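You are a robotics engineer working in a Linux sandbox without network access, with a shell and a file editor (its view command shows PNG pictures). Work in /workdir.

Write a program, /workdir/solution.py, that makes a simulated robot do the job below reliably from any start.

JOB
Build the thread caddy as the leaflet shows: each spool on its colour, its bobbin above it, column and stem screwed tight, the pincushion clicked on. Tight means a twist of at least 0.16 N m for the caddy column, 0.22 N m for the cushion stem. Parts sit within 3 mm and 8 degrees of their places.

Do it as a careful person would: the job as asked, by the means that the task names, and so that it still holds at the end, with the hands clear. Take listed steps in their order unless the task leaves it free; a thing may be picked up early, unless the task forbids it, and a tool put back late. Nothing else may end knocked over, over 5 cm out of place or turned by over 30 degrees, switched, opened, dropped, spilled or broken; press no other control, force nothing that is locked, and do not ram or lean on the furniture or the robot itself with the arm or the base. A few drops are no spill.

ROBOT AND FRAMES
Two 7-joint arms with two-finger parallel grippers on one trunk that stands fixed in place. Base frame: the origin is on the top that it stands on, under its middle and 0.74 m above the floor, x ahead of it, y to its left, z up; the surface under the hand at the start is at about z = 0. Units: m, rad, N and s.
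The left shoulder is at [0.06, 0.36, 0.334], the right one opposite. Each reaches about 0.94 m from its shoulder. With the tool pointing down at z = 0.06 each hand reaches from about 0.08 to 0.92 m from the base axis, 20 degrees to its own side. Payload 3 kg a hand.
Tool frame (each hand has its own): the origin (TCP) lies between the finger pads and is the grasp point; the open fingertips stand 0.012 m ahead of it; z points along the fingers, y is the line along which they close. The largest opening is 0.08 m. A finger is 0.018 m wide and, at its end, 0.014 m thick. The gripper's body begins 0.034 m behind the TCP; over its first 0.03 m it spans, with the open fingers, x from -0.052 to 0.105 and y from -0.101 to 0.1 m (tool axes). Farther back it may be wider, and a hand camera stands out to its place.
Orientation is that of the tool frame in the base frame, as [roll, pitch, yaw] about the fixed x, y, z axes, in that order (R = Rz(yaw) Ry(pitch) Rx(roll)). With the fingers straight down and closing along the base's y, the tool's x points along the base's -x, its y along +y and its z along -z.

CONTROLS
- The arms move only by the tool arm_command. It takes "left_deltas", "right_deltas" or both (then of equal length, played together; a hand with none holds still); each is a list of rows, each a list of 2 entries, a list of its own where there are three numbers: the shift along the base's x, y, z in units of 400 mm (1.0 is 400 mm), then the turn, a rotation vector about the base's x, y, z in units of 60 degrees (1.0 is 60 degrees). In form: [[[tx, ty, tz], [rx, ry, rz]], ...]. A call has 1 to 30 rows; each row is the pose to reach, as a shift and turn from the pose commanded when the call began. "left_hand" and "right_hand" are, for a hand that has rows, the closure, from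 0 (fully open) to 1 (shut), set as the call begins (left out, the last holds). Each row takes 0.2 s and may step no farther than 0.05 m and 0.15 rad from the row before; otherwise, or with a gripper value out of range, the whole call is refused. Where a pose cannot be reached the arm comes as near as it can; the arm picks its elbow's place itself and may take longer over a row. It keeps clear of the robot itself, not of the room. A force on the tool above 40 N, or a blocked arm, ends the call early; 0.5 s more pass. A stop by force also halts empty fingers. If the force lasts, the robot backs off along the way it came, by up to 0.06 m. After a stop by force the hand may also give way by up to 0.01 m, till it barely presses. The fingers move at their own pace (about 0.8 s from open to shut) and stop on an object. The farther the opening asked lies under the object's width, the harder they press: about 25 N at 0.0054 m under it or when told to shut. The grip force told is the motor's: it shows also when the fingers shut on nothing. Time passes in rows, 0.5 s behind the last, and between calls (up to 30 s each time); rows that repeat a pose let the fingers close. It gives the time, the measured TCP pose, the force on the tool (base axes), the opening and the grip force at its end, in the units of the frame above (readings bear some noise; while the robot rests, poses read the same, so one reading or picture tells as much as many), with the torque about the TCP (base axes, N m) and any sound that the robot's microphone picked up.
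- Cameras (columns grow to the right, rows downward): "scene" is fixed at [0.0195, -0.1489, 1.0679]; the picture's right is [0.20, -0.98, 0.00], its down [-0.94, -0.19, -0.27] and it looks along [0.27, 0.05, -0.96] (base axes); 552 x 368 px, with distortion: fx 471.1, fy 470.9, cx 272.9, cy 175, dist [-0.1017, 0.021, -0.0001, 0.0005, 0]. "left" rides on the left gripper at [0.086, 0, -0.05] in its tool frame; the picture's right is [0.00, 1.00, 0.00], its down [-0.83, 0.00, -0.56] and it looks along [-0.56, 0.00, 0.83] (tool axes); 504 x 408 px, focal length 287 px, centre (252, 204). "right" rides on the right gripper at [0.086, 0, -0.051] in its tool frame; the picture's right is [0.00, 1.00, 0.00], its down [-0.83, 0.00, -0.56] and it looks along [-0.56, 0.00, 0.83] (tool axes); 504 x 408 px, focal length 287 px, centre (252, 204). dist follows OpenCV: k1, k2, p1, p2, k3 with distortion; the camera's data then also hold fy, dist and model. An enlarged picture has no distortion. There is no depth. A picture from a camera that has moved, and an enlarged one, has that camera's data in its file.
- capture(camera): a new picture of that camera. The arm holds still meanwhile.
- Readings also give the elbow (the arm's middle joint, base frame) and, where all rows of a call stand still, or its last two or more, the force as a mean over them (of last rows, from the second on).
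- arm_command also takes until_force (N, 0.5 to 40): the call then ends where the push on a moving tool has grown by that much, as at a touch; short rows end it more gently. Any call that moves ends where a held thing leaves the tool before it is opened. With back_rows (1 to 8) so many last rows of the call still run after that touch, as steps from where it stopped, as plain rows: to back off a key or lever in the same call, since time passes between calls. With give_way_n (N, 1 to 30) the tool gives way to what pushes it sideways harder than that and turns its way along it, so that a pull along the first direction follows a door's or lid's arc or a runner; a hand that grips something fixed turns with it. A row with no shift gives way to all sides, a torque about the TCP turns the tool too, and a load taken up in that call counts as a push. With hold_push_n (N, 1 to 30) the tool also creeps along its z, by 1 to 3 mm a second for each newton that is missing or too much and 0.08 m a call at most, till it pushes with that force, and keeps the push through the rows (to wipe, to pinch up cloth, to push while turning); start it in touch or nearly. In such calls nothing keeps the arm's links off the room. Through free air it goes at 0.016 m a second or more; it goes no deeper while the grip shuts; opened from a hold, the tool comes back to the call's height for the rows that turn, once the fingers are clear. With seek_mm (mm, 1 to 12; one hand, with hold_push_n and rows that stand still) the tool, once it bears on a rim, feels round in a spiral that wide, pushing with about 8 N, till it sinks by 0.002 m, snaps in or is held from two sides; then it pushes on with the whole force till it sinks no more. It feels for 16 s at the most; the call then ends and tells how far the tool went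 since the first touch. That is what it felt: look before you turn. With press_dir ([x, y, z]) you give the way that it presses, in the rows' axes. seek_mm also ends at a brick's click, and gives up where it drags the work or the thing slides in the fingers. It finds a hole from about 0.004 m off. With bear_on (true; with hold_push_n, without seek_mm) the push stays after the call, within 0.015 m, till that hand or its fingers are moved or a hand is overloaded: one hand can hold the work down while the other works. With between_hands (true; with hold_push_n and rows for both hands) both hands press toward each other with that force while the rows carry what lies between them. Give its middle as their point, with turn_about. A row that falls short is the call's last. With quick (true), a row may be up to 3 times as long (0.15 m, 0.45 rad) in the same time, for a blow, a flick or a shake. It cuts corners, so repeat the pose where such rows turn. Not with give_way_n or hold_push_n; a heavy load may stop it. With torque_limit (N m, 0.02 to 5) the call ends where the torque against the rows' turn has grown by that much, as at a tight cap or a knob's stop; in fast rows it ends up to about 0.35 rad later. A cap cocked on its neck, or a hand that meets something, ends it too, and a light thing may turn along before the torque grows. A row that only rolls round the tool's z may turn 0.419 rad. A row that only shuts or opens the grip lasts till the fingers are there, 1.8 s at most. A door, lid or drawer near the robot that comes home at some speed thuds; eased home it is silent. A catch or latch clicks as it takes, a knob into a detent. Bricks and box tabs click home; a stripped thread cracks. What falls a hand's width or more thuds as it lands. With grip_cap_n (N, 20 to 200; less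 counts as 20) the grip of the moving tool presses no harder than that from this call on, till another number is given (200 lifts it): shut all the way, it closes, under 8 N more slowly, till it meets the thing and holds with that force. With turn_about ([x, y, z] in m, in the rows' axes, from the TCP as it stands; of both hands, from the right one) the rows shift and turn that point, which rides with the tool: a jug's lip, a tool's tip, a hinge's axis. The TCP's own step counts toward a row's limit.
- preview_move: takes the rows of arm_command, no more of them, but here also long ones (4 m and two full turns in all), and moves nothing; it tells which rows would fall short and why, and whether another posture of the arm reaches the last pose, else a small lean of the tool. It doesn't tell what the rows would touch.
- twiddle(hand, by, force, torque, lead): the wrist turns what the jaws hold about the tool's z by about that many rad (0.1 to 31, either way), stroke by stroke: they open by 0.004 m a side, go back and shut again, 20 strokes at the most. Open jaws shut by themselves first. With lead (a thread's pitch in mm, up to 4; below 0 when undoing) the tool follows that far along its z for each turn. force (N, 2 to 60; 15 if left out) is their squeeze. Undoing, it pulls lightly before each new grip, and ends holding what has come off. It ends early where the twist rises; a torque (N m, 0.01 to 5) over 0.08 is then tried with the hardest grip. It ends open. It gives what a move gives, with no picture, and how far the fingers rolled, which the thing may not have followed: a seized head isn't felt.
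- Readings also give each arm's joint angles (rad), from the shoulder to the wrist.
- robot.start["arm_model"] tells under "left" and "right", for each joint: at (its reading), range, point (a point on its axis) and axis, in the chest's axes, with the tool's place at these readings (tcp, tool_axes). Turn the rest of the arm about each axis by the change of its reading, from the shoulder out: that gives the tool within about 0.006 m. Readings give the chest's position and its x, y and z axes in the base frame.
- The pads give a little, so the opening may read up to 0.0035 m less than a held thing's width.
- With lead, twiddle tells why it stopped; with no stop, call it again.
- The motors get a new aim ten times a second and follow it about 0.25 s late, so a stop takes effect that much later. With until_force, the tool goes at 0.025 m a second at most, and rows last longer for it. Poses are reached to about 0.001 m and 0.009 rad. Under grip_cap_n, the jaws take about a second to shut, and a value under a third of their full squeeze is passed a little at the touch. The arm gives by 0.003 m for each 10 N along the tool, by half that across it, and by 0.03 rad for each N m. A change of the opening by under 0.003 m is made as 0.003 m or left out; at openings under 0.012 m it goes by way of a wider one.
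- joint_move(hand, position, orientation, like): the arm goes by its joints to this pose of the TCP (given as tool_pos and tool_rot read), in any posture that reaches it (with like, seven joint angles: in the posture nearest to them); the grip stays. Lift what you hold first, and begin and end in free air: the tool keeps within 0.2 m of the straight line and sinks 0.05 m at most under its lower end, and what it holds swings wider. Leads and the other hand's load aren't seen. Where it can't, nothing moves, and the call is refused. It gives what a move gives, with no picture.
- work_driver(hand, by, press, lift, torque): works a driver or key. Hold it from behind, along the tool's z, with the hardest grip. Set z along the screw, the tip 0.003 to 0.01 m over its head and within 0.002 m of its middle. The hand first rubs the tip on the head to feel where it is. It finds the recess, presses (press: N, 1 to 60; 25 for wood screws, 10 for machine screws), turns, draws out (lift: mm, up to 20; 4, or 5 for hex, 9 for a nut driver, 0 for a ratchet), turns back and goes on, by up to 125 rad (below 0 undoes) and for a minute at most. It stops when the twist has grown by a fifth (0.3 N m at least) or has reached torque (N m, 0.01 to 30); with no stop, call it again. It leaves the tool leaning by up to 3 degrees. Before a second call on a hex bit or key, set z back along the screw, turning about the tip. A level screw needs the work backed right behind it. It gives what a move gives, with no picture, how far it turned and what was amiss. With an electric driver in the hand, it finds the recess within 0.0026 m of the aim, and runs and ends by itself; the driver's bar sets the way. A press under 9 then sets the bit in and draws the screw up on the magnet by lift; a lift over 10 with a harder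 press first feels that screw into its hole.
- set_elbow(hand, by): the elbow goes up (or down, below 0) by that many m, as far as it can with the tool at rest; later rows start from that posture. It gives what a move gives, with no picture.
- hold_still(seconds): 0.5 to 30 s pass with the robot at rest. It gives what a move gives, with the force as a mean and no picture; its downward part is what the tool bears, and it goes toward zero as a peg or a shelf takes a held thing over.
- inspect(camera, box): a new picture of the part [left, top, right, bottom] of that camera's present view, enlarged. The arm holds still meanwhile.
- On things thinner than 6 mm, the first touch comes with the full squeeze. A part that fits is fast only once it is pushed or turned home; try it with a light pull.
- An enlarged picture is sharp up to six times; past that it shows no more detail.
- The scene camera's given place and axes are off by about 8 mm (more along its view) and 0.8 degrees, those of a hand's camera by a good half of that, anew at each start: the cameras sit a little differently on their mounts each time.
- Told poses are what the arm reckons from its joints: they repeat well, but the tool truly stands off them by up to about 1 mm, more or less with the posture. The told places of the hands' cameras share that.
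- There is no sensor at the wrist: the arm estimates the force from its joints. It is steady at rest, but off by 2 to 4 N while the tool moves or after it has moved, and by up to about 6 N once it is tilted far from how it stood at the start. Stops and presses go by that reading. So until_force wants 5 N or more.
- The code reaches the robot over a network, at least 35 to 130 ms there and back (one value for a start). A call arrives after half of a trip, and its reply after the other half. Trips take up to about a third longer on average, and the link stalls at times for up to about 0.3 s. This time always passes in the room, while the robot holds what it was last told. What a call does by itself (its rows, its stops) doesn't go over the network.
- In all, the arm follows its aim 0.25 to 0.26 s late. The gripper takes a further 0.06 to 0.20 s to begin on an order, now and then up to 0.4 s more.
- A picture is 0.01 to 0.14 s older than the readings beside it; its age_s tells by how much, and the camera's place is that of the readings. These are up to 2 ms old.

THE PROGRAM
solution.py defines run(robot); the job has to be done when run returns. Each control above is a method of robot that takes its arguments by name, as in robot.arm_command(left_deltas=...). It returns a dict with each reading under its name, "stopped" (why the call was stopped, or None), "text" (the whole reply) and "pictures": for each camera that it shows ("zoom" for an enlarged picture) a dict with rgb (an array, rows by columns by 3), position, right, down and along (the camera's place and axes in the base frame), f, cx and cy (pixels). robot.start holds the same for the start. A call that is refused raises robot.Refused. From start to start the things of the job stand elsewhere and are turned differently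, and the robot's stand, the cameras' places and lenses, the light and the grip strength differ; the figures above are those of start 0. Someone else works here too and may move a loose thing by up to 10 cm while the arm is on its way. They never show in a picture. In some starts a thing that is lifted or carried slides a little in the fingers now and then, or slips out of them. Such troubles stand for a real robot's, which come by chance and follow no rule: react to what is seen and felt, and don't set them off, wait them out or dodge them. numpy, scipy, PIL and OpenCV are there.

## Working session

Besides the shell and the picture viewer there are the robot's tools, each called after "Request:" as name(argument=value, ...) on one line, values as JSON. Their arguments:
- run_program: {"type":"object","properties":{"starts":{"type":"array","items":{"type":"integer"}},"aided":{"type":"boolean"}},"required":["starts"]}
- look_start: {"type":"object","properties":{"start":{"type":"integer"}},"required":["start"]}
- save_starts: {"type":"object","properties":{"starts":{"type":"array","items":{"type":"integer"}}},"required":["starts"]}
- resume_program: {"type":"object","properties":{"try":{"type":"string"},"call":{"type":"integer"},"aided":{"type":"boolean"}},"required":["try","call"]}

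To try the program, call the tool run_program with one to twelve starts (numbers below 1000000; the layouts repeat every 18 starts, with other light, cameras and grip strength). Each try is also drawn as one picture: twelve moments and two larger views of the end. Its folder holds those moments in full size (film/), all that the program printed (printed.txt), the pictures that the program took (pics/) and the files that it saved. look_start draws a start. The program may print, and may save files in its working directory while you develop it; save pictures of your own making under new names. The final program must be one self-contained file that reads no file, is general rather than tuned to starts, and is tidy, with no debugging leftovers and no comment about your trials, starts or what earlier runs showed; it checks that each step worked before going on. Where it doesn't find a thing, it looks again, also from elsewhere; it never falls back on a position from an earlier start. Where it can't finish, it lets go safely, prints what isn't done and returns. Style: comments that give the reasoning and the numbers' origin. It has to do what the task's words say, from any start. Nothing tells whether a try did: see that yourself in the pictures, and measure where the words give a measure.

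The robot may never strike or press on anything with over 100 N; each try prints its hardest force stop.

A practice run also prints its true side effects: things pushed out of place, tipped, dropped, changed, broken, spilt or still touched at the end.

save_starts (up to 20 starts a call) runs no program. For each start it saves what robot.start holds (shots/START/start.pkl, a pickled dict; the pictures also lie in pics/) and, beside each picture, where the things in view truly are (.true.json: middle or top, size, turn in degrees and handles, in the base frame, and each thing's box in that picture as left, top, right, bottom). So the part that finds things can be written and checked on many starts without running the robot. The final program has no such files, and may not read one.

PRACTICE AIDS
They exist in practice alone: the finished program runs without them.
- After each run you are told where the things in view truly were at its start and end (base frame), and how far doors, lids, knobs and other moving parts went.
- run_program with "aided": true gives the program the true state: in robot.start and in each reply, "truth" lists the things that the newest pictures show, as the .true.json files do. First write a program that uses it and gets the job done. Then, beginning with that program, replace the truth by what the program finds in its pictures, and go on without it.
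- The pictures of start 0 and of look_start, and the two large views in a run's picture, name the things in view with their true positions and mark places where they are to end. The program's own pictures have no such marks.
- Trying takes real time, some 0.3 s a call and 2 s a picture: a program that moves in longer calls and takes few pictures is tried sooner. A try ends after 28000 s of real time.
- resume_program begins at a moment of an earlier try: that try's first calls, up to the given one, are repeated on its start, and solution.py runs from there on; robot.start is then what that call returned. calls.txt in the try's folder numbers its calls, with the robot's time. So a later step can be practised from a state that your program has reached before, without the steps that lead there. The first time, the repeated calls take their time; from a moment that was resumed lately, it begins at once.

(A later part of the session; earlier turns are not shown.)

```bash
cd /workdir && cat src/70_plan.py src/75_look.py
```

```text
# ---------------------------------------------------------------- choosing grips

HEADINGS = np.radians(np.arange(0, 360, 10))
TILTS = (0, -0.25, 0.25, -0.5, 0.5, -0.7, 0.7, -0.92, 0.92, -1.06, 1.06)  # of the fingers against the vertical
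STEEPEST = 1.15  # tilted any farther, the hand's body would lie on the table
# Costs: 1 stands for 8 mm of room beside the hand. A transfer under EASY is taken
# as it is, or under RIGHTING if the hand has to tilt by a right angle to stand the part up.
# An approach over WORST is not worth its risk.
EASY, RIGHTING, WORST = 4.0, 5.5, 6.0
ROOMY = 0.07  # free space round a spot in which a leaning hand can work
LOOK_RISE = 0.025  # from this far over its pin a held spool no longer hides the pin's tip
# N m that the wrist has to feel: a quarter more than the task asks, for its estimate is rough.
SCREWS = {"column": 0.20, "stem": 0.28}
FASTENED = (*SCREWS, "cushion")
# The TCP's height on a part, and its width there. The pads reach from 12 mm ahead of
# the TCP to 7 mm behind it. The tier is taken by a peg: the palm does not fit between them.
GRIPS = {"spool": (0.045, 0.029), "bobbin": (0.015, 0.0205), "column": (0.091, 0.031),
         "stem": (0.078, 0.048), "cushion": (0.017, 0.049), "tier": (0.071, 0.005)}


def opening(part):
    """Open jaws stand this far apart for it: 5 mm of play a side."""
    return GRIPS[part.kind][1] + 0.010


@dataclass
class Approach:
    """A way straight down to a tool pose, from a posture above it."""
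    arm: Arm
    tool: Pose
    hold: Pose  # the part in tool axes
    above: np.ndarray
    cost: float
    drop: float = 0.0  # how far over its seat the part is let go


@dataclass
class Transfer:
    """One arm takes a part and puts it on a spot of the table, or else where it belongs."""
    part: Part
    take: Approach
    put: Approach
    spot: Pose = None

    @property
    def cost(self):
        return self.take.cost + self.put.cost


@contextmanager
def supposing(poses):
    """For planning: as if these parts stood at these poses, or (None) were gone."""
    real = {part: part.pose for part in poses}
    for part, pose in poses.items():
        part.pose = pose
    try:
        yield
    finally:
        for part, pose in real.items():
            part.pose = pose


def tops(balls):
    """Only the highest of the balls that stand over each square millimetre."""
    balls = balls[np.argsort(-balls[:, 2])]
    return balls[np.unique(np.round(balls[:, :2] / MM) @ [1, 1e4], return_index=True)[1]]


def room_above(tool, boxes, balls):
    """The least clearance on the way straight down to a tool pose whose y is level. A ball
    that lies beyond a box in a level or downward direction does so all the way up."""
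    down = np.arctan2(-tool.R[2, 0], -tool.R[2, 2])
    angles = np.clip(np.pi / 4 * (np.round(down / (np.pi / 4)) + np.arange(-3, 4)), down - np.pi / 2, down + np.pi / 2)
    directions = np.c_[np.sin(angles), np.cos(angles)]
    ends = dot(np.where(directions > 0, boxes[:, 1:, ::2], boxes[:, :1, ::2]), directions)
    centres = tool.local(balls[:, :3]).T
    beyond = ((directions @ centres[::2])[None] - ends[..., None]).max(1)
    beside = np.maximum(boxes[:, 0, 1:2] - centres[1], centres[1] - boxes[:, 1, 1:2])
    distance = np.sqrt((np.maximum(beyond, 0) ** 2 + np.maximum(beside, 0) ** 2).min(0)) - balls[:, 3]
    return distance.min(initial=AMPLE)


def best_approach(arm, part, options, watched, watch_from, limit):
    """The cheapest of the options (tool pose, hold) to come down to with open jaws, or
    None. Costs are for little room, a tilted hand, a strained arm, likeness to a try that
    failed, and watched points that the camera can't see when it is watch_from higher."""
    scene, chain, boxes = arm.scene, arm.chain, hand_boxes(opening(part))
    if lowest(options[0][0], HAND_BOXES) < scene.floor(watched.mean(0)) + 3 * MM:
        return None
    space, others = Space(arm, but=part), scene.near(watched[0], part)
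    near = space.things[norm((space.things[:, :3] - watched[0])[:, :2]) < 0.25]
    near = tops(near[near[:, 2] + near[:, 3] > lowest(options[0][0], boxes) - 2 * MM])
    rated = []
    for tool, hold in options:
        pitch = np.pi - tool.lean
        cost = 1.25 * pitch ** 2 + 0.25 * (pitch > 0.1) + sum(
            max(0, 2 - 4 * norm(rotvec(tool.R @ t.R.T))) for t in arm.shunned if norm(tool.p - t.p) < 0.03)
        if cost < limit and (room := room_above(tool, boxes, near)) > 2 * MM:
            rated.append((cost + 0.008 / room, tool, hold))
    best = None
    for cost, tool, hold in sorted(rated, key=lambda r: r[0]):
        postures = chain.postures(tool) if cost < limit else np.zeros((0, 7))
        postures = postures[np.argsort(chain.strain(postures))[:32:8]]
        postures = postures[cost + chain.strain(postures) < limit]
        if not len(postures) or clearance(tool, HAND_BOXES, space.robot) < HAND_KEEPS:
            continue
        eye = tool(CAMERA) + watch_from * Z
        cost += 2 * np.any([o.hides(watched, eye, o.pose, MM) for o in others] or [False], 0).mean()
        loaded = np.vstack([boxes, load_box(part, hold)])
        starts = (tool.shifted(rise * Z) for rise in np.arange(watch_from, 0.3, 0.01) if cost < limit)
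        start = next((s for s in starts if clearance(s, loaded, near, scene.safe_level) > 0.018), None)
        for q in postures if start else ():
            room = space.room(q, HAND_BOXES)
            if np.all(room > (2 * MM, 0)) and (above := chain.follow(q, start)) is not None:
                things, robot = np.minimum(room, space.room(above, loaded))
                total = cost + max(chain.strain(q), chain.strain(above)) + 40 * (AMPLE - HAND_KEEPS - robot)
                if things > 2 * MM and robot > 0 and total < limit:
                    best, limit = Approach(arm, tool, hold, above, total), total
                    break
    return best


def grips(part, tilt):
    """Sets of options (tool pose, hold) that close square to the part's axis, each with
    a cost. Within a set the part sits alike in the fingers."""
    def options(pose, attitudes, height, tips, back=0.0):
        """The TCP is at this height on the part, short of its axis by `back`; the fingertips keep off the floor."""
        tools = [Pose(pose(height * Z) - back * np.sign(pitch) * toward(heading), hand_axes(heading, pitch))
                 for heading, pitch in attitudes if abs(pitch) < STEEPEST]
        tools = [t.shifted(max(0, floor + tips - lowest(t, finger_boxes(0))) * Z) for t in tools]
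        return [(tool, tool.inverse() * pose) for tool in tools]

    def sets(pose):
        headings, height = (bearing(pose.axis), bearing(-pose.axis)), GRIPS[part.kind][0]
        attitudes = [(heading, tilt) for heading in HEADINGS] if pose.lean < 0.1 else list(
            zip(headings, (tilt - pose.lean, tilt + pose.lean)))
        if pose.lies:
            # By its head it can be stood up; by its middle or foot it can at least be laid elsewhere.
            places = [min(height, part.length), part.length / 2] + [4 * MM] * (part.kind in SCREWS)
            for heading, place, (cost, tips) in itertools.product(headings, places, ((0, 3), (0.8, 7.5), (2, 11.5))):
                if tips * MM < part.radius:
                    yield cost, options(pose, [(heading, tilt)], place, tips * MM)
        elif part.kind == "tier":
            for at, attitude in itertools.product(UPPER.values(), attitudes[::3]):
                yield 0, [(t, t.inverse() * pose) for t, _ in options(pose * Pose(at * [1, 1, 0]), [attitude], height, 0)]
        elif part.kind == "bobbin":
            # The pads' lowest corner comes to its axis, 3 mm over its underside; higher to clear
            # a rim, or spools with the palm; shorter to keep the hand off a pedestal.
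            ahead = max(0, 0.012 * abs(np.sin(tilt)) - 0.009 * np.cos(tilt))
            for cost, tips, short in [(0, 3, 0), (0.8, 5.5, 0), (2, 7.5, 0)] + [(0.5, 3, 2.5)] * bool(ahead):
                yield cost, options(pose, attitudes, 0, tips * MM, ahead + short * MM)
        else:
            yield 0, options(pose, attitudes, height, 3 * MM)

    skin, poses = part.pose(part.skin), [part.pose]
    floor = skin[:, 2].min()
    if part.colour:  # spools and bobbins are alike at both ends
        poses.append(part.pose * Pose(part.length * Z, spin(X, np.pi)))
    return [(cost, found) for pose in poses for cost, found in sets(pose)
            if found and clearance(found[0][0], HAND_BOXES, as_balls(skin)) > MM]


def ways_to_take(arms, part, tilts=TILTS):
    """The best approach of each arm for each way of holding the part, the cheapest first."""
    ways, watched = [], part.pose(circle(part.radius, part.face, 8))
    for arm, tilt in itertools.product(arms, tilts):
        for cost, options in grips(part, tilt):
            if way := best_approach(arm, part, options, watched, 0.05, WORST - cost):
                ways.append(replace(way, cost=way.cost + cost))
    return sorted(ways, key=lambda way: way.cost)


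def way_to_put(arm, part, hold, spot=None, limit=WORST):
    """The best approach that brings the part, held like this, home or else to a spot."""
    home, pin = (part.home, part.pin) if spot is None else (spot, 0.02)
    turns = [0] if part.keyed and spot is None else HEADINGS
    if home.lies:  # the turn about the part's axis that brings the hand on top
        turns = [bearing(-home.R[2]) - bearing(hold.R[2])]
    # Where the palm would meet the stem's cap, a spool is let go short of its seat and slides
    # the rest. So is a bobbin, if the fingertips reach past it or the hand would meet the table.
    best, drops = None, (0, 0.009, 0.018) if part.kind == "spool" and spot is None else (0,)
    if part.kind == "bobbin" and not home.lies:
        least = np.clip(2 * MM - lowest(hold.inverse(), finger_boxes(0)), 0, 0.011)
        drops = (least, 0.02) if spot else (least,)
    for drop in drops:
        options = [(home * Pose(drop * Z, spin(Z, a)) * hold.inverse(), hold) for a in turns]
        tool, bottom = options[0][0], home(part.skin)[:, 2].min()
        if np.pi - tool.lean < STEEPEST and lowest(tool, finger_boxes(0)) > bottom + MM:
            watched = home(circle(4 * MM, pin, 6))
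            if way := best_approach(arm, part, options, watched, pin + LOOK_RISE - drop, limit - 100 * drop):
                best = replace(way, cost=way.cost + 100 * drop, drop=drop)
                limit = best.cost
    return best


def in_line(hold):
    """Whether the wrist's roll would turn the held part about its own axis."""
    return hold.axis[2] < -np.cos(0.03) and norm(hold.p[:2]) < 1.8 * MM


def best_transfer(part, takes, spot=None, limit=2 * WORST):
    best = None
    for take in takes:
        if put := take.cost < limit and way_to_put(take.arm, part, take.hold, spot, min(WORST, limit - take.cost)):
            best = Transfer(part, take, put, spot)
            limit = best.cost
    return best


def free_spots(arms, part, spare=0.025):
    """Places to set a part down, in a tray or on the open table ahead of the base
    and to its right, with this much room all round; those that both arms reach well first."""
    scene = arms[0].scene
    grid = np.array([(x, y, 0) for x in np.arange(-2, 3) * 0.045 for y in np.arange(-2, 3) * 0.045])
    areas = [tray.pose for tray in scene.trays] + [scene.base.pose * Pose((0.2, y, 0)) for y in (0, -0.225)]
    points = np.vstack([area(grid) for area in areas])
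    balls = np.vstack([scene.balls(part), Space(arms[0]).robot])
    balls = balls[balls[:, 2] - balls[:, 3] < 0.25]

    def awkward(point):
        room = (norm((balls[:, :3] - point)[:, :2]) - balls[:, 3]).min() - part.radius
        reach = max(abs(norm((point - arm.chain.shoulder)[:2]) - 0.52) for arm in arms)
        return reach + 0.003 / room if room > spare else np.inf

    return [Pose(at_height(p, scene.floor(p))) for p in sorted(points, key=awkward) if awkward(p) < np.inf]


def beds(arms, part):
    """Poses in which a part can be laid down in the open, with room for a leaning hand to stand it up."""
    rests = fallen(part)
    rests += [rest * Pose(part.length * Z, spin(X, np.pi)) for rest in rests if part.colour]
    return [resting(part, rest.shifted(spot.p), spot.p[2])
            for spot in free_spots(arms, part, ROOMY)[:3] for rest in rests[::4]]


def plan(arms, part):
    """The next transfer toward fitting the part: to its place if that is easy, else
    by way of a better spot, else a neighbour that is in the way goes aside first."""
    best = best_transfer(part, ways_to_take(arms, part, TILTS[:3]), limit=2.0)
    if best:
        return best
    takes = ways_to_take(arms, part)
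    best = best_transfer(part, takes)
    if best and best.cost < (RIGHTING if part.pose.lies else EASY):
        return best
    first = righting(arms, part, takes) if part.pose.lies else relay(arms, part, takes, best.cost - 1 if best else np.inf)
    return first or clearing(arms, part, takes[0].cost - 1.5 if takes else WORST) or best


def relay(arms, part, takes, limit):
    """A transfer to a spot from which the part gets home, if both together cost less than the limit."""
    for spot in free_spots(arms, part)[:6]:
        if first := best_transfer(part, takes, spot, limit - 1):
            with supposing({part: spot}):
                if best_transfer(part, ways_to_take(arms, part, TILTS[:5]), limit=min(WORST, limit - first.cost)):
                    return first
    return None


def righting(arms, part, takes):
    """A transfer that stands a fallen part up, or else lays it where that can be done."""
    def stand_up(ways, limit):
        return next(filter(None, (best_transfer(part, ways, spot, limit) for spot in spots)), None)

    spots = (free_spots(arms, part, ROOMY) or free_spots(arms, part))[:3]
    if transfer := stand_up(takes, RIGHTING):
        return transfer
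    for bed in beds(arms, part):
        if transfer := best_transfer(part, takes, bed):
            with supposing({part: bed}):
                if stand_up(ways_to_take(arms, part, TILTS[4:8]), RIGHTING - 0.5):
                    return transfer
    return stand_up(takes, 2 * WORST)


def clearing(arms, part, limit):
    """A transfer that takes a loose neighbour out of the way of an approach cheaper than the limit."""
    loose = [p for p in arms[0].scene.near(part.pose.p, part) if not p.fitted]
    with supposing(dict.fromkeys(loose)):
        takes = ways_to_take(arms, part)
    if not takes or takes[0].cost >= limit:
        return None
    room = {p: room_above(takes[0].tool, hand_boxes(opening(part)), as_balls(p.pose(p.skin))) for p in loose}
    for neighbour in sorted((p for p in loose if room[p] < 0.008), key=room.get):
        ways = ways_to_take(arms, neighbour)
        for spot in [s for s in free_spots(arms, neighbour) if norm(s.p - part.pose.p) > 0.16][:4]:
            if transfer := best_transfer(neighbour, ways, spot):
                return transfer
    return None


def viewpoint(arm, points, distance, headings, others=()):
    """The easiest posture in which the camera is aimed at the points from this far, past the others; or None."""
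    space, options = Space(arm), []
    for heading, pitch in itertools.product(headings, (0, -0.25, 0.25, -0.5)):
        axes = hand_axes(heading, pitch)
        tool = Pose(points.mean(0) - axes @ (CAMERA + distance * CAMERA_AXIS), axes)
        postures = arm.chain.postures(tool)
        if len(postures) and not any(o.hides(points, tool(CAMERA), o.pose, MM).any() for o in others):
            q = postures[arm.chain.strain(postures).argmin()]
            if space.room(q, arm.boxes(), arm.scene.safe_level).min() > 0.02:
                options.append((arm.chain.strain(q) + abs(pitch), q))
    return min(options, key=lambda o: o[0])[1] if options else None


# ---------------------------------------------------------------- close looks

FINE = 0.4 * MM  # half the width of an edge in an enlarged picture
SEEN = 0.45  # agreement; from close by, a part that is there has 0.6 or more, a chance likeness up to 0.3


def measure_level(view, part, expected, reach, spread, others):
    """Where a part is that can only have slid and turned on its support."""
    turning = part.keyed or expected.lies
    angles = np.arange(-0.26, 0.27, 0.02) if turning else [0]
    guesses = [expected.nudged(np.r_[0, 0, 0, 0, 0, angle]) for angle in angles]
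    return measure(view, part, expected, guesses, lattice(reach, FINE * X, FINE * Y),
                   [reach, reach, spread, 0, 0, 0.2 * turning], others)


def measure_again(view, part, expected, reach, spread, others):
    pose = measure_level(view, part, expected, reach, spread, others)
    if agreement(view, part, pose, others) < SEEN:
        raise Setback(f"the {part.name} is not where it was")
    return pose


def recognise(view, part, hunch, others):
    """The pose of a lost part near the hunch, or None. It may be propped on a tray's rim or a neighbour."""
    level = measure_level(view, part, hunch, 8 * MM, 2 * MM, others)
    middle, floor = level(part.middle), hunch(part.skin)[:, 2].min()
    tilted = [Pose(middle, spin(toward(a), tilt) @ level.R) * Pose(-part.middle)
              for a in HEADINGS[::3] for tilt in (0.07, 0.14, 0.21, 0.3, 0.4)]
    propped = measure(view, part, level, [resting(part, pose, floor) for pose in tilted],
                      lattice(5 * MM, FINE * X, FINE * Y), [5 * MM] * 3 + [0.2] * 3, others)
    score, pose = max((agreement(view, part, level, others), level),
                      (agreement(view, part, propped, others) - 0.08, propped), key=lambda option: option[0])
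    return pose if score > FOUND else None


def surroundings(part, pose):
    """Points that frame the part with 12 mm to spare."""
    return pose(part.skin + 0.012 * unit(part.skin - part.middle))


def locate(arm, part, reach):
    """Measures a loose part from where the hand stands. If it isn't seen, it counts as lost."""
    view, expected = arm.look(surroundings(part, part.pose)), part.pose
    part.pose = None
    part.pose = measure_again(view, part, expected, reach, 0.5 * MM, arm.scene.near(expected.p))


def measure_hold(arm):
    """How the load sits in the fingers. It can only have slid or swung in the pads' plane;
    a wide search follows if a narrow one leaves doubt."""
    arm.check_grip()
    part, tool, expected = arm.load, arm.tool, arm.tool * arm.hold
    view = arm.look(np.vstack([expected(part.skin), tool(circle(0.02, 0.01))]))
    spread = [3 * MM, 3 * MM if part.keyed else MM, 3 * MM, 0.005, 0.1, 0.1 if part.keyed else 0.005]
    closing, sight = tool.R[:, 1], unit(expected(part.middle) - view.eye)
    sideways = (fit([view], part, expected, spread, axes=tool.R).p - expected.p) @ closing * closing
    for reach, swing in ((0.005, 0.2), (0.014, 0.8)):
        guesses = [tool * Pose(0 * Z, spin(Y, angle)) * arm.hold for angle in np.arange(-swing, swing, 0.02)]
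        shifts = sideways + lattice(reach, FINE * np.cross(sight, closing), 1.5 * MM * sight)
        pose = measure(view, part, expected, guesses, shifts, spread, axes=tool.R)
        if (score := agreement(view, part, pose)) > 0.7:
            break
    if score < SEEN:
        raise Setback(f"the {part.name} is not seen in the fingers")
    arm.hold = tool.inverse() * pose


def tool_for(arm, place):
    """The tool pose that brings the load to the place; only a keyed part takes its turn about its own axis too."""
    now = arm.tool * arm.hold
    axes = place.R if arm.load.keyed else shortest_turn(now.axis, place.axis) @ now.R
    return Pose(place.p, axes) * arm.hold.inverse()


def lookout(arm, start, points, others):
    """The free tool pose nearest to start from which neither the others nor the load hide the points."""
    space = Space(arm)
    shifts = [r * toward(a) + h * Z for r in np.arange(0, 0.11, 0.02) for a in HEADINGS[::3] for h in (0, 0.025, 0.05)]
    for pose in (start.shifted(shift) for shift in sorted(shifts, key=norm)):
        load = [arm.load.at(pose * arm.hold)] if arm.load else []
        if arm.view_from(pose).shows(points, others + load).all():
            q = arm.chain.follow(arm.q, pose)
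            if q is not None and np.all(space.room(q, arm.boxes()) > (6 * MM, 0)):
                return pose
    return start


def measure_anchor(arm, part):
    """Measures the piece of the caddy that the part goes on, round the part's pin. The
    whole assembly can't be mistaken, but its parts have play; so the piece alone has the last word."""
    scene, anchor = arm.scene, part.anchor
    view = arm.look(part.home(np.vstack([circle(0.035, h) for h in (part.pin - 0.04, part.pin + 0.005)])))
    carrier = anchor if anchor.keyed else anchor.anchor
    others = [p for p in scene.near(anchor.pose.p) if not (p.fitted and p.rests_on(carrier))] + arm.carried
    # Its true height is known, but the arm's reckoning of it may be off by some 0.7 mm.
    expected = carrier.pose.shifted(-scene.base.pose.p[2] * Z)
    scene.move_caddy(carrier, measure_again(view, scene.assembly(carrier), expected, 4 * MM, 0.7 * MM, others))
    others = scene.near(anchor.pose.p, anchor) + arm.carried
    spread = [0.5 * MM, 0.5 * MM, 0.3 * MM, 0, 0, 0.01 * anchor.keyed]
    scene.move_caddy(anchor, fit([view], anchor, anchor.pose, spread, others, window=0.6 * MM))


def top_of(part):
    return part.home(circle(min(part.radius, 0.01), part.length, 8))


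def look_at_pin(arm, part):
    """How the part sits on its pin, or None if it isn't there."""
    home, others = part.home, arm.scene.near(part.home.p, part)
    view = arm.look(surroundings(part, home))
    shifts = lattice(1.3 * MM, FINE * X, FINE * Y)[:, None] + lattice(6 * MM, FINE * Z)
    pose = measure(view, part, home, [home], shifts.reshape(-1, 3),
                   [0.6 * MM, 0.6 * MM, 5 * MM, 0, 0, 0.1 * part.keyed], others)
    return pose if agreement(view, part, pose, others) > SEEN else None


def check_seat(arm, part):
    """Looks whether the part has come to sit on its place; if so, it counts as fitted."""
    arm.move(lookout(arm, arm.aim, top_of(part), arm.scene.near(part.home.p, part)))
    part.pose = look_at_pin(arm, part)
    if part.pose is None or norm(part.pose.p - part.home.p) > 2.5 * MM:
        raise Setback(f"the {part.name} does not sit on its place")
    part.pose, part.fitted = Pose(part.home.p, part.pose.R), True
```

```bash
cd /workdir && cat src/80_job.py; cat dev/trace.py
```

```text
# ---------------------------------------------------------------- handling

# Where a part misses its pin, it is tried this far to each side: bore and chamfer forgive 1.7 mm.
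PECKS = [0 * Z, 0 * Z, *(1.5 * MM * toward(a) for a in np.radians([0, 180, 90, 270]))]


@contextmanager
def attempt(way):
    """An approach that ends in a setback is shunned from then on."""
    way.arm.shunned.append(way.tool)
    yield way.arm
    way.arm.shunned.pop()


def withdraw(way):
    arm = way.arm
    arm.move(Pose(at_height(arm.aim.p, max(arm.aim.p[2], arm.chain.pose(way.above).p[2])), arm.aim.R))


def grip(part, way):
    arm = way.arm
    arm.other.park()
    part.pose = planned = way.tool * way.hold
    arm.set_gap(opening(part))
    with attempt(way):
        arm.travel(way.above)
        locate(arm, part, 0.010)
        if part.apart(part.pose, planned) > 6 * MM:
            raise Setback(f"the {part.name} has been moved")
        tool = part.pose * way.hold.inverse()
        arm.check_way(arm.line(tool))
        # A second look from just above it is sharper, and shows whether it is still there.
        near = (part.pose(part.skin)[:, 2].max() + 0.025 - tool.p[2]) * Z
        arm.descend(tool.shifted(near))
        locate(arm, part, 0.003)
        tool = part.pose * way.hold.inverse()
        arm.settle(tool.shifted(near - 0.008 * Z))
        arm.descend(tool)
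        arm.set_gap(0)
        arm.load, arm.hold, arm.heard, part.pose = part, arm.tool.inverse() * part.pose, "", None
        arm.check_grip()


def let_go(arm, part, place):
    arm.set_gap(opening(part))
    arm.load, part.pose = None, place


def destination(arm, spot, wanted):
    """Where the load goes (None for its place) and by which approach. If it can't
    get where it was meant to go as it is held now, it is set down for a new grip."""
    first, arms = [spot] if spot or arm.load is wanted else [], [arm, arm.other]
    for spot in first + free_spots(arms, arm.load)[:25] + beds(arms, arm.load):
        if way := way_to_put(arm, arm.load, arm.hold, spot, 2 * WORST):
            return spot, way
    raise Setback(f"there is no way to put the {arm.load.name} anywhere")


def deliver(arm, spot, wanted):
    """Carries the load over its destination and puts it there, planning anew whenever it has slid."""
    part = arm.load
    arm.other.park()
    measure_hold(arm)
    for _ in range(6):
        spot, way = destination(arm, spot, wanted)
        with attempt(way):
            arm.travel(way.above)
        measure_hold(arm)
        if as_planned(way) and (set_down(way, spot) if spot else put_on(way)):
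            return withdraw(way)
    raise Setback(f"the {part.name} keeps sliding in the fingers")


def as_planned(way):
    return way.arm.load.apart(way.arm.hold, way.hold) < 3 * MM


def set_down(way, spot):
    arm = way.arm
    spot = Pose(spot.p, (way.tool * way.hold).R)
    tool = tool_for(arm, spot).shifted(way.drop * Z)
    with attempt(way):
        arm.check_way(arm.line(tool))
    arm.descend(tool.shifted(0.012 * Z))
    if arm.feel(tool.shifted(-0.5 * MM * Z), 3 * MM) > 4 * MM:
        raise Setback(f"the spot for the {arm.load.name} is not free")
    let_go(arm, arm.load, spot)
    return True


def put_on(way):
    """Brings the load onto the tip of its pin and then home. Tells False if it slid before that."""
    arm, part = way.arm, way.arm.load
    # On the tip it stops with 4.6 mm or more left to go. Past it, a part goes all
    # the way, but one with a thread or a catch only until 3 mm are left.
    missed = 3.9 * MM if part.kind in FASTENED else 2.2 * MM
    for peck in PECKS:
        over = tool_for(arm, part.home).shifted((part.pin + LOOK_RISE) * Z)
        pose = lookout(arm, over, part.home(circle(5 * MM, part.pin, 8)), arm.scene.near(part.home.p, part.anchor))
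        with attempt(way):
            arm.check_way(arm.line(pose))
        arm.move(pose)
        measure_hold(arm)
        if not as_planned(way):
            return False
        measure_anchor(arm, part)
        tool = tool_for(arm, part.home).shifted(peck)
        if norm((tool.p - arm.aim.p)[:2]) > 5 * MM:
            arm.move(Pose(at_height(tool.p, arm.aim.p[2]), tool.R))
        with attempt(way):
            arm.check_way(arm.line(tool.shifted(way.drop * Z)))
        arm.settle(tool.shifted((part.pin + 3 * MM) * Z))
        if arm.feel(tool.shifted((part.pin - 6 * MM) * Z), 1.5 * MM) < missed:
            seat(arm, tool.shifted(way.drop * Z))
            return True
        arm.move(tool.shifted((part.pin + LOOK_RISE) * Z))
    arm.shunned.append(way.tool)
    raise Setback(f"the {part.name} does not find its pin")


def seat(arm, tool):
    """Takes a load that is on its pin the rest of the way, toward this tool pose, and lets it go."""
    part = arm.load
    try:
        if part.kind in SCREWS:
            screw(arm)
        elif part.kind in FASTENED:
            click(arm)
        else:
            arm.feel(tool)  # should it bind on the way, it slides the rest once it is let go
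    finally:
        let_go(arm, part, part.home)  # in any case, or the hand might lift the whole caddy by it
    arm.move(arm.aim.shifted(max(0.04, part.pin) * Z))
    check_seat(arm, part)


def screw(arm):
    """Both threads are M8, with a pitch of 1.25 mm, and take about four turns."""
    def twiddle(by, torque):
        reply = arm.call("twiddle", hand=arm.hand, by=by, force=20, torque=torque, lead=1.25)
        arm.aim = arm.tool
        return "rose to the torque" in (reply["stopped"] or "")

    part = arm.load
    arm.press(6)
    if not any(twiddle(30, SCREWS[part.kind]) for _ in range(4)):
        raise Setback(f"the {part.name} does not get tight")
    # The twist builds up over the last 50 degrees. One more stroke takes up the rest of
    # them; else the stem would later turn the column on, and the tier with it.
    twiddle(1, 0.32)


def click(arm):
    """Presses ever harder until the catch is heard, then eases off so that the arm won't spring down."""
    def clicked(force):
        arm.press(force)
        return "snap" in arm.heard or "click" in arm.heard

    done = any(clicked(force) for force in (12, 18, 24, 30, 30))
    arm.press(4)
    if not done:
        raise Setback("the cushion does not click on")


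# ---------------------------------------------------------------- the job

# Places of the TCP, heading and pitch from which the cameras see the whole table
# from two sides, well above the leaflet.
STATIONS = {"left": (((0.40, 0.45, 0.36), 0, -0.45), ((0.40, 0.12, 0.36), 0, -0.45),
                     ((0.42, 0.00, 0.37), np.pi, -0.15), ((0.42, 0.40, 0.37), np.pi, -0.15)),
            "right": (((0.40, -0.30, 0.36), 0, -0.45), ((0.40, 0.00, 0.36), 0, -0.45),
                      ((0.42, 0.20, 0.37), np.pi, -0.15), ((0.42, -0.25, 0.37), np.pi, -0.15))}


class Job:
    def __init__(self, robot):
        readings = dict(robot.start)
        self.scene = Scene()
        self.arms = left, right = [Arm(robot, hand, readings, self.scene) for hand in HANDS]
        left.other, right.other = right, left

    @property
    def holder(self):
        return next((arm for arm in self.arms if arm.load), None)

    @property
    def missing(self):
        return [p for p in self.scene.parts if p.pose is None and all(arm.load is not p for arm in self.arms)]

    def visit(self, arm, posture):
        """Takes the arm to the posture, if there is one; the other arm makes way."""
        if posture is not None:
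            arm.other.park()
            arm.travel(posture)
        return posture is not None

    def overview(self, arm):
        views = []
        for place, heading, pitch in STATIONS[arm.hand]:
            postures = arm.chain.postures(Pose(place, hand_axes(heading, pitch)))
            self.visit(arm, postures[arm.chain.strain(postures).argmin()])
            views.append(arm.look())
        return views

    def survey(self):
        """The first look at the table, which also calibrates the hands' cameras on the base."""
        scene, base = self.scene, self.scene.base
        for arm in self.arms:
            arm.rise()
        views = {arm: self.overview(arm) for arm in self.arms}
        everything = sum(views.values(), [])
        scene.find_base(everything)
        for arm in self.arms:
            arm.mount, base.pose = calibrate(views[arm], base)
        scene.find_trays(everything)
        # Near views from four sides tell a shift of the camera from a turn of it.
        for arm in reversed(self.arms):
            for heading in np.radians([180, 90, 0, -90]):
                if self.visit(arm, viewpoint(arm, base.pose([0.04 * Z]), 0.24, heading + np.radians([0, -30, 30]))):
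                    views[arm].append(arm.look(base.pose(base.skin)))
            arm.mount, base.pose = calibrate(views[arm], base)
        scene.find_parts(everything)
        self.search(everything)

    def close_up(self, points, others):
        """Brings a camera close to the points, in clear view of them, and gives its arm; or None."""
        arms = sorted(self.arms, key=lambda arm: (arm.load is not None, norm(arm.tool.p - points[0])))
        for distance, arm in itertools.product((0.2, 0.24, 0.3, 0.38), arms):
            if self.visit(arm, viewpoint(arm, points, distance, HEADINGS[::3], others)):
                return arm
        return None

    def follow_hunches(self, views, kind, tried):
        """From afar a fallen part shows too few edges to be sure of, so each likely place is looked at closely."""
        scene, wanted = self.scene, [p for p in self.missing if p.kind == kind]
        for hunch in scene.hunches(views, wanted) if wanted else ():
            part, middle, others = wanted[0], hunch(wanted[0].middle), scene.near(hunch.p)
            if any(part.apart(hunch, pose) < 6 * MM for pose in tried) or any(o.covers(middle) for o in others):
                continue
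            tried.append(hunch)
            if arm := self.close_up(middle + circle(0.008, 0, 4), others):
                view = arm.look(surroundings(part, hunch))
                if pose := recognise(view, part, hunch, others + arm.carried):
                    scene.assign([view], wanted, [pose])
            if not (wanted := [p for p in wanted if p.pose is None]):
                break

    def search(self, views):
        """Finds the missing parts by these views, or else from more places, near the base first."""
        targets = [np.array([[x, y, 0]]) for x in (0.1, 0.3, 0.5) for y in np.arange(-0.6, 0.61, 0.2)]
        targets.sort(key=lambda target: norm(target[0] - self.scene.base.pose.p))
        tried = {kind: [] for kind in LARGE_FIRST}
        for batch in (targets[:7], targets[7:14], targets[14:], []):
            for kind in LARGE_FIRST:
                self.follow_hunches(views, kind, tried[kind])
            if not self.missing:
                return
            views = [arm.look() for arm, side in zip(self.arms, (1, -1)) for target in batch
                     if side * (target[0, 1] - 0.01) > 0 and self.visit(arm, viewpoint(arm, target, 0.3, HEADINGS[::4]))]

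    def recover(self, wanted):
        """After a setback nothing is taken for granted: not the grip, nor any loose thing's place."""
        self.arms[0].call("hold_still", seconds=1.0)
        for arm in self.arms:
            with suppress(Setback):
                arm.check_grip()
        if wanted in self.missing:
            wanted.pose = wanted.home  # it may have slid down its pin, so the hands keep clear until that is known
        for arm in self.arms:
            arm.rise()
        views = sum((self.overview(arm) for arm in self.arms), [])
        self.scene.check(views)
        # From afar, a bare dot can pass for a part on its pin.
        if wanted.on_pin and (arm := self.close_up(top_of(wanted), self.scene.near(wanted.home.p, wanted))):
            wanted.pose = look_at_pin(arm, wanted)
        self.search(views)

    def advance(self, part):
        """One transfer toward fitting the part."""
        if self.holder:
            return deliver(self.holder, None, part)
        if part.pose is None:
            raise Setback(f"the {part.name} is not to be found")
        if part.on_pin:
            return self.complete(part)
        transfer = plan(self.arms, part)
        if transfer is None:
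            raise Setback(f"no grip reaches the {part.name}")
        grip(transfer.part, transfer.take)
        withdraw(transfer.take)
        deliver(transfer.take.arm, transfer.spot, part)

    def complete(self, part):
        """Finishes a part that was left on its pin. It isn't lifted, for it may have taken hold."""
        if part.kind not in FASTENED and part.apart(part.pose, part.home) < 2.5 * MM:
            part.pose, part.fitted = Pose(part.home.p, part.pose.R), True
            return
        ways = ways_to_take(self.arms, part, TILTS[:1] if part.kind in SCREWS else TILTS)
        if not ways:
            raise Setback(f"no grip reaches the {part.name}")
        arm = ways[0].arm
        grip(part, ways[0])
        seat(arm, arm.aim.shifted((part.home.p - (arm.tool * arm.hold).p)[2] * Z))
        withdraw(ways[0])

    def fit(self, part):
        """Tells whether the part got to its place. A hard one takes up to five transfers; the
        rest are spare, unless it keeps ending in the same way."""
        troubled, reasons = False, []
        for _ in range(14):
            try:
                if not self.scene.surveyed:
                    self.survey()
                elif troubled:
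                    self.recover(part)
                troubled = False
                self.advance(part)
            except Setback as setback:
                print(f"{part.name}: {setback}")
                troubled = troubled or not isinstance(setback, Detour)
                reasons.append(str(setback))
            if part.fitted or (len(reasons) >= 4 and len(set(reasons[-4:])) == 1):
                break
        return part.fitted

    def finish(self):
        """Sets down whatever is still held, and takes the hands out of the way."""
        for arm in self.arms:
            try:
                if arm.load:
                    deliver(arm, None, None)
                arm.park()
            except Setback as setback:
                print(f"{arm.hand} arm: {setback}")


def run(robot):
    job = Job(robot)
    for part in job.scene.parts:
        if not job.fit(part):
            break
    job.finish()
    undone = [part.name for part in job.scene.parts if not part.fitted]
    print("Not done: " + ", ".join(undone) if undone else "The caddy is built.")


# ======== dev tracing
import pickle,time,functools,traceback
np.set_printoptions(precision=2,suppress=True,linewidth=200)
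T0=time.time(); LOG=open('log.txt','w'); NSHOT=[0]; NCALL=[0]
def log(*a): print(*a,file=LOG,flush=True)
def P(p): return f"[{p.p[0]*1000:.1f} {p.p[1]*1000:.1f} {p.p[2]*1000:.1f} | ax {np.degrees(p.R[0,2]):.1f} {np.degrees(p.R[1,2]):.1f} | yaw {np.degrees(bearing(p.R[:,0])):.1f}]" if p else 'None'
def H(p): return f"[{p.p[0]*1000:.2f} {p.p[1]*1000:.2f} {p.p[2]*1000:.2f} | sw {np.degrees(np.arctan2(p.R[0,2],-p.R[2,2])):.1f} side {np.degrees(np.arcsin(p.R[1,2])):.1f}]"
_call=Arm.call
def call(self,control,**a):
    NCALL[0]+=1
    try: r=_call(self,control,**a)
    except Exception as e: log('  REFUSED',NCALL[0],control,e); raise
    if control=='preview_move':
        if 'short' in r['text']: log('  PREVIEW',r['text'])
    elif control not in('capture','inspect'):
        o={k:v for k,v in a.items() if not k.endswith('deltas') and k not in('hand','position','orientation','like','press_dir')}
        dq=np.abs(self.q-a['like']).max() if 'like' in a else 0
        log(f"  c{NCALL[0]} t{r.get('time',0):.0f} {self.hand[0]} {control[:5]} {o or ''} -> {self.tool.p*1000} gap {self.gap*1000:.1f} F{self.read('ft_force')} g{self.read('grasp_force'):.0f}",f'dq {dq:.2f}' if dq>.15 else '',(r['stopped'] or '')[:150])
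        rest=' '.join(l for l in r['text'].split('\n') if not l.startswith(('left_','right_','chest','time','left joints','right joints','stopped')) and 'head pan' not in l and 'so far' not in l)
        if rest.strip(): log('     TEXT',rest[:300])
    return r
Arm.call=call
_look=Arm.look
def look(self,points=None):
    v=_look(self,points)
    pic=dict(rgb=v.rgb,f=v.f,cx=v.centre[0]+.5,cy=v.centre[1]+.5,position=v.told.p,right=v.told.R[:,0],down=v.told.R[:,1],along=v.told.R[:,2])
    sc=self.scene
    pic.update(cam=self.hand,tag='full' if points is None else 'zoom',read={k:x for k,x in self.readings.items() if k.startswith(('left_','right_'))},mount=self.mount,truth=self.readings.get('truth'),
       scene={p.name:(p.pose.p,p.pose.R,p.fitted) for p in sc.things()},load=self.load and (self.load.name,self.hold.p,self.hold.R))
    pickle.dump(pic,open('shot%03d.pkl'%NSHOT[0],'wb')); log(f'  shot {NSHOT[0]} f {v.f:.0f}'); v.n=NSHOT[0]; NSHOT[0]+=1
    return v
Arm.look=look
def dump_state(job,name='state.pkl'):
    sc=job.scene
    pickle.dump(dict(mounts=[a.mount for a in job.arms],parts={p.name:(p.pose.p,p.pose.R,p.fitted) for p in sc.things()},trays=[(t.pose.p,t.pose.R) for t in sc.trays],fixed=sc.fixed),open(name,'wb'))
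def part_named(job,n): return next(p for p in job.scene.parts if p.name==n)
def wrapped(f,name,after,before=None):
    def g(*a,**k):
        if before: before(*a,**k)
        t=time.process_time()
        try: r=f(*a,**k)
        except Setback as e:
            if not getattr(e,'seen',0): log('  SETBACK in',name,':',e,f'(last agreement {LAST[0]:.2f})'); e.seen=1
            raise
        g.dt=time.process_time()-t
        try: after and after(r,*a,**k)
        except Exception as e: log('trace error',name,repr(e))
        return r
    return g
def traced(cls,name,after=None,before=None):
    if cls is None: globals()[name]=wrapped(globals()[name],name,after,before)
    else: setattr(cls,name,wrapped(getattr(cls,name),name,after,before))
def desc(w): 
    return f"{w.arm.hand[0]} {w.cost:.2f} hd {np.degrees(bearing(-w.tool.R[:,0])):4.0f} p {np.arcsin(-w.tool.R[2,0]):.2f} d{w.drop*1000:.0f}"
LAST=[0]
_agreement=agreement
def agreement(*a,**k): LAST[0]=_agreement(*a,**k); return LAST[0]
traced(None,'locate',lambda r,arm,part,reach: log(f'  LOCATE {LAST[0]:.2f}',part.name,P(part.pose)))
traced(None,'measure_hold',lambda r,arm: log(f'  HOLD {LAST[0]:.2f}',H(arm.hold)))
traced(None,'measure_anchor',lambda r,arm,part: log(f'  ANCHOR {LAST[0]:.2f}',P(part.anchor.pose)))
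MEAS=[None]
traced(None,'measure',lambda r,*a,**k: MEAS.__setitem__(0,r))
traced(None,'check_seat',lambda r,arm,part: log(f'  SEAT {LAST[0]:.2f}',(MEAS[0].p-part.home.p)*1000,P(part.pose)))
traced(None,'plan',lambda r,arms,part: log('  PLAN',part.name,r and (r.part.name,desc(r.take),desc(r.put),P(r.spot)),f'{plan.dt:.1f}s'))
traced(None,'destination',lambda r,*a: log('  DEST',P(r[0]),desc(r[1])))
traced(None,'lookout',lambda r,arm,start,*a: norm(r.p-start.p)>0 and log('  LOOKOUT',(r.p-start.p)*1000))
traced(Arm,'feel',lambda r,*a: log(f'  FEEL left {r*1000:.1f}'))
traced(Job,'fit',None,lambda job,part: (log('==== ',part.name),log(f'  wall {time.time()-T0:.0f} cpu {time.process_time():.0f}')))
traced(Job,'advance')
traced(None,'recognise',lambda r,v,part,h,o: log('  RECOGNISE',part.kind,h(part.middle)*1000,f'lean {np.degrees(h.lean):.0f} ->',r and (r(part.middle)*1000,f'lean {np.degrees(r.lean):.0f} brg {np.degrees(bearing(r.axis)):.0f}','%.2f'%agreement(v,part,r,o)),f'last {LAST[0]:.2f} {recognise.dt:.1f}s'))
traced(None,'look_at_pin',lambda r,arm,part: r is None and log(f'  NOT ON PIN {LAST[0]:.2f}'))
def _stock(r,job,*a):
    for p in job.scene.things():
        if not p.fitted or p.keyed: log('    ',p.name,P(p.pose))
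    log('  MISSING',[p.name for p in job.missing])
traced(Job,'survey',lambda r,job: (dump_state(job),log('MOUNTS',[a.mount*1000 for a in job.arms]),_stock(r,job)))
traced(Job,'recover',_stock,lambda job,w: log('  RECOVER'))


class Proxy:
    def __init__(s,robot,start): s._r=robot; s.start=start
    def __getattr__(s,k): return getattr(s._r,k)
def resumed(robot,st,state):
    job=Job(Proxy(robot,pickle.load(open(f'/workdir/shots/{st}/start.pkl','rb'))))
    job.arms[0].readings.update(robot.start); D=pickle.load(open(state,'rb')); sc=job.scene
    for a,m in zip(job.arms,D['mounts']): a.mount=m; a.aim=a.tool
    for p in (sc.base,*sc.parts):
        if p.name in D['parts']: x,R,p.fitted=D['parts'][p.name]; p.pose=Pose(x,R)
    sc.trays=[Part('tray').at(Pose(*x)) for x in D['trays']]; sc.fixed=D['fixed']; sc.surveyed=True
    return job
```

Request:
run_program(starts=[9,12,13,15], aided=true)

```text
start 9: the program ran to its end; ended at 730 s after 410 calls; force stops 0; side effects: none; picture: runs/024_start9/film.png
truly, at the start (base frame, m): caddy tier middle [0.438, -0.274, 0.043], turned -84.0 degrees; silk spool middle [0.317, -0.168, 0.029], turned 33.0 degrees; silk bobbin middle [0.246, 0.245, 0.01], turned -84.0 degrees; silk spool middle [0.425, 0.212, 0.029], turned -84.0 degrees; silk bobbin middle [0.264, -0.222, 0.01], turned -30.0 degrees; silk spool middle [0.336, 0.357, 0.029], turned -84.0 degrees; silk bobbin middle [0.178, -0.35, 0.006], turned -82.0 degrees; silk spool middle [0.351, 0.202, 0.029], turned -84.0 degrees; silk bobbin middle [0.264, -0.162, 0.01], turned -100.0 degrees; silk spool middle [0.396, -0.155, 0.029], turned -84.0 degrees; silk bobbin middle [0.236, 0.352, 0.01], turned -84.0 degrees; silk spool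 middle [0.343, 0.28, 0.029], turned -84.0 degrees; silk bobbin middle [0.279, -0.275, 0.01], turned -68.0 degrees; silk spool middle [0.287, 0.324, 0.029], turned -84.0 degrees; silk bobbin middle [0.252, 0.19, 0.01], turned -84.0 degrees; silk spool middle [0.294, 0.257, 0.029], turned -46.0 degrees
truly, at the end (base frame, m): caddy tier middle [0.438, -0.274, 0.043], turned -85.0 degrees; silk spool middle [0.254, 0.012, 0.047], turned 6.0 degrees; silk bobbin middle [0.246, 0.245, 0.01], turned -84.0 degrees; silk spool middle [0.293, -0.036, 0.047], turned 167.0 degrees; silk bobbin middle [0.265, -0.222, 0.01], turned -30.0 degrees; silk spool middle [0.351, -0.013, 0.047], turned -11.0 degrees; silk bobbin middle [0.178, -0.35, 0.006], turned -82.0 degrees; silk spool middle [0.348, 0.049, 0.047], turned 150.0 degrees; silk bobbin middle [0.348, 0.05, 0.078], turned -176.0 degrees; silk spool middle [0.288, 0.064, 0.047], turned -158.0 degrees; silk bobbin middle [0.288, 0.065, 0.078], turned -102.0 degrees; silk spool middle [0.343, 0.28, 0.029], turned -84.0 degrees; silk bobbin middle [0.28, -0.275, 0.01], turned -68.0 degrees; silk spool middle [0.287, 0.324, 0.029], turned -84.0 degrees; silk bobbin middle [0.252, 0.19, 0.01], turned -84.0 degrees; silk spool middle [0.294, 0.257, 0.029], turned -46.0 degrees
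yellow bobbin: no grip reaches the yellow bobbin
yellow bobbin: no grip reaches the yellow bobbin
yellow bobbin: no grip reaches the yellow bobbin
yellow bobbin: no grip reaches the yellow bobbin
Not done: yellow bobbin, orange bobbin, red bobbin, tier, stem, pink spool, purple spool, blue spool, pink bobbin, purple bobbin, blue bobbin, cushion

start 12: the program ran to its end; ended at 1211 s after 725 calls; force stops 0; side effects: none; picture: runs/024_start12/film.png
truly, at the start (base frame, m): caddy tier middle [0.369, -0.217, 0.043], turned -96.0 degrees; silk spool middle [0.291, -0.089, 0.029], turned -96.0 degrees; silk bobbin middle [0.282, 0.329, 0.01], turned -96.0 degrees; silk spool middle [0.451, 0.262, 0.029], turned -96.0 degrees; silk bobbin middle [0.275, -0.192, 0.01], turned 1.0 degrees; silk spool middle [0.392, 0.422, 0.029], turned -96.0 degrees; silk bobbin middle [0.136, -0.201, 0.006], turned -77.0 degrees; silk spool middle [0.377, 0.267, 0.029], turned -96.0 degrees; silk bobbin middle [0.227, -0.104, 0.01], turned -1.0 degrees; silk spool middle [0.351, -0.093, 0.029], turned -96.0 degrees; silk bobbin middle [0.293, 0.436, 0.01], turned -96.0 degrees; silk spool middle [0.384, 0.344, 0.029], turned -96.0 degrees; silk bobbin middle [0.224, -0.148, 0.01], turned 66.0 degrees; silk spool middle [0.34, 0.366, 0.029], turned -117.0 degrees; silk bobbin middle [0.313, 0.255, 0.01], turned 46.0 degrees; silk spool middle [0.25, 0.274, 0.029], turned -51.0 degrees
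truly, at the end (base frame, m): caddy tier middle [0.299, 0.092, 0.149], turned -94.0 degrees; silk spool middle [0.247, 0.098, 0.047], turned 39.0 degrees; silk bobbin middle [0.246, 0.098, 0.078], turned -153.0 degrees; silk spool middle [0.278, 0.043, 0.047], turned 158.0 degrees; silk spool middle [0.338, 0.056, 0.047], turned 139.0 degrees; silk spool middle [0.345, 0.119, 0.047], turned -131.0 degrees; silk bobbin middle [0.345, 0.119, 0.078], turned -157.0 degrees; silk spool middle [0.288, 0.144, 0.047], turned -172.0 degrees; silk bobbin middle [0.288, 0.144, 0.078], turned 59.0 degrees; silk spool middle [0.254, 0.096, 0.145], turned -118.0 degrees; silk bobbin middle [0.255, 0.096, 0.176], turned 72.0 degrees; silk spool middle [0.32, 0.052, 0.145], turned -158.0 degrees; silk bobbin middle [0.319, 0.052, 0.176], turned -98.0 degrees; silk spool middle [0.324, 0.129, 0.145], turned -168.0 degrees; silk bobbin middle [0.324, 0.13, 0.176], turned -29.0 degrees; caddy column middle [0.299, 0.092, 0.083], turned 70.0 degrees
The caddy is built.

start 13: the program ran to its end; ended at 1161 s after 710 calls; force stops 0; side effects: none; picture: runs/024_start13/film.png
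truly, at the start (base frame, m): caddy tier middle [0.385, -0.3, 0.043], turned -90.0 degrees; silk spool middle [0.286, -0.277, 0.029], turned -107.0 degrees; silk bobbin middle [0.285, 0.167, 0.01], turned -5.0 degrees; silk spool middle [0.424, 0.185, 0.029], turned -90.0 degrees; silk bobbin middle [0.241, -0.233, 0.01], turned -90.0 degrees; silk spool middle [0.35, 0.339, 0.029], turned -90.0 degrees; silk bobbin middle [0.218, -0.356, 0.01], turned 55.0 degrees; silk spool middle [0.349, 0.183, 0.029], turned -90.0 degrees; silk bobbin middle [0.254, -0.199, 0.01], turned -12.0 degrees; silk spool middle [0.356, -0.177, 0.029], turned -90.0 degrees; silk spool middle [0.349, 0.261, 0.029], turned -90.0 degrees; silk bobbin middle [0.29, -0.167, 0.01], turned 96.0 degrees; silk spool middle [0.298, 0.311, 0.029], turned -90.0 degrees; silk spool middle [0.297, 0.216, 0.029], turned -90.0 degrees; caddy column middle [0.428, 0.34, 0.065], turned -90.0 degrees; cushion stem middle [0.421, -0.18, 0.047], turned -90.0 degrees
truly, at the end (base frame, m): caddy tier middle [0.288, 0.002, 0.149], turned -91.0 degrees; silk bobbin middle [0.235, 0.004, 0.078], turned 33.0 degrees; silk spool middle [0.269, -0.048, 0.047], turned 166.0 degrees; silk spool middle [0.329, -0.03, 0.047], turned -170.0 degrees; silk bobbin middle [0.329, -0.031, 0.078], turned 159.0 degrees; silk spool middle [0.331, 0.031, 0.047], turned 138.0 degrees; silk spool middle [0.272, 0.053, 0.047], turned -103.0 degrees; silk bobbin middle [0.273, 0.053, 0.078], turned -143.0 degrees; silk spool middle [0.243, 0.003, 0.145], turned 47.0 degrees; silk bobbin middle [0.243, 0.003, 0.176], turned 21.0 degrees; silk spool middle [0.31, -0.038, 0.145], turned 47.0 degrees; silk bobbin middle [0.31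, -0.038, 0.176], turned 79.0 degrees; silk spool middle [0.311, 0.04, 0.145], turned 101.0 degrees; silk bobbin middle [0.311, 0.04, 0.176], turned 33.0 degrees; caddy column middle [0.287, 0.002, 0.083], turned 131.0 degrees; cushion stem middle [0.287, 0.002, 0.179], turned -58.0 degrees
The caddy is built.

start 15: the program ran to its end; ended at 1266 s after 777 calls; force stops 0; side effects: none; picture: runs/024_start15/film.png
truly, at the start (base frame, m): caddy tier middle [0.414, -0.146, 0.043], turned -89.0 degrees; silk spool middle [0.309, -0.036, 0.029], turned 165.0 degrees; silk bobbin middle [0.294, 0.397, 0.01], turned -63.0 degrees; silk spool middle [0.485, 0.306, 0.029], turned -101.0 degrees; silk bobbin middle [0.286, -0.088, 0.01], turned 45.0 degrees; silk spool middle [0.439, 0.47, 0.029], turned -101.0 degrees; silk bobbin middle [0.131, -0.16, 0.006], turned 141.0 degrees; silk spool middle [0.411, 0.317, 0.029], turned -101.0 degrees; silk bobbin middle [0.267, -0.026, 0.01], turned -89.0 degrees; silk spool middle [0.382, -0.024, 0.029], turned -89.0 degrees; silk bobbin middle [0.34, 0.479, 0.01], turned 87.0 degrees; silk spool middle [0.425, 0.393, 0.029], turned -101.0 degrees; silk bobbin middle [0.25, -0.134, 0.01], turned 165.0 degrees; silk spool middle [0.368, 0.42, 0.029], turned 170.0 degrees; silk bobbin middle [0.363, 0.311, 0.01], turned -33.0 degrees; silk spool middle [0.366, 0.358, 0.029], turned -101.0 degrees
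truly, at the end (base frame, m): caddy tier middle [0.329, 0.143, 0.149], turned -103.0 degrees; silk spool middle [0.276, 0.149, 0.047], turned -63.0 degrees; silk bobbin middle [0.277, 0.149, 0.078], turned 50.0 degrees; silk spool middle [0.307, 0.095, 0.047], turned 151.0 degrees; silk spool middle [0.368, 0.107, 0.047], turned -45.0 degrees; silk spool middle [0.375, 0.169, 0.047], turned -57.0 degrees; silk bobbin middle [0.375, 0.168, 0.078], turned -37.0 degrees; silk spool middle [0.319, 0.194, 0.047], turned -166.0 degrees; silk bobbin middle [0.319, 0.194, 0.078], turned 89.0 degrees; silk spool middle [0.285, 0.153, 0.145], turned -131.0 degrees; silk bobbin middle [0.285, 0.153, 0.176], turned 152.0 degrees; silk spool middle [0.342, 0.1, 0.145], turned 90.0 degrees; silk bobbin middle [0.342, 0.1, 0.176], turned 172.0 degrees; silk spool middle [0.36, 0.176, 0.145], turned 83.0 degrees; silk bobbin middle [0.359, 0.175, 0.176], turned -44.0 degrees; caddy column middle [0.329, 0.143, 0.083], turned 55.0 degrees
green spool: the green spool is not where it was
The caddy is built.
```

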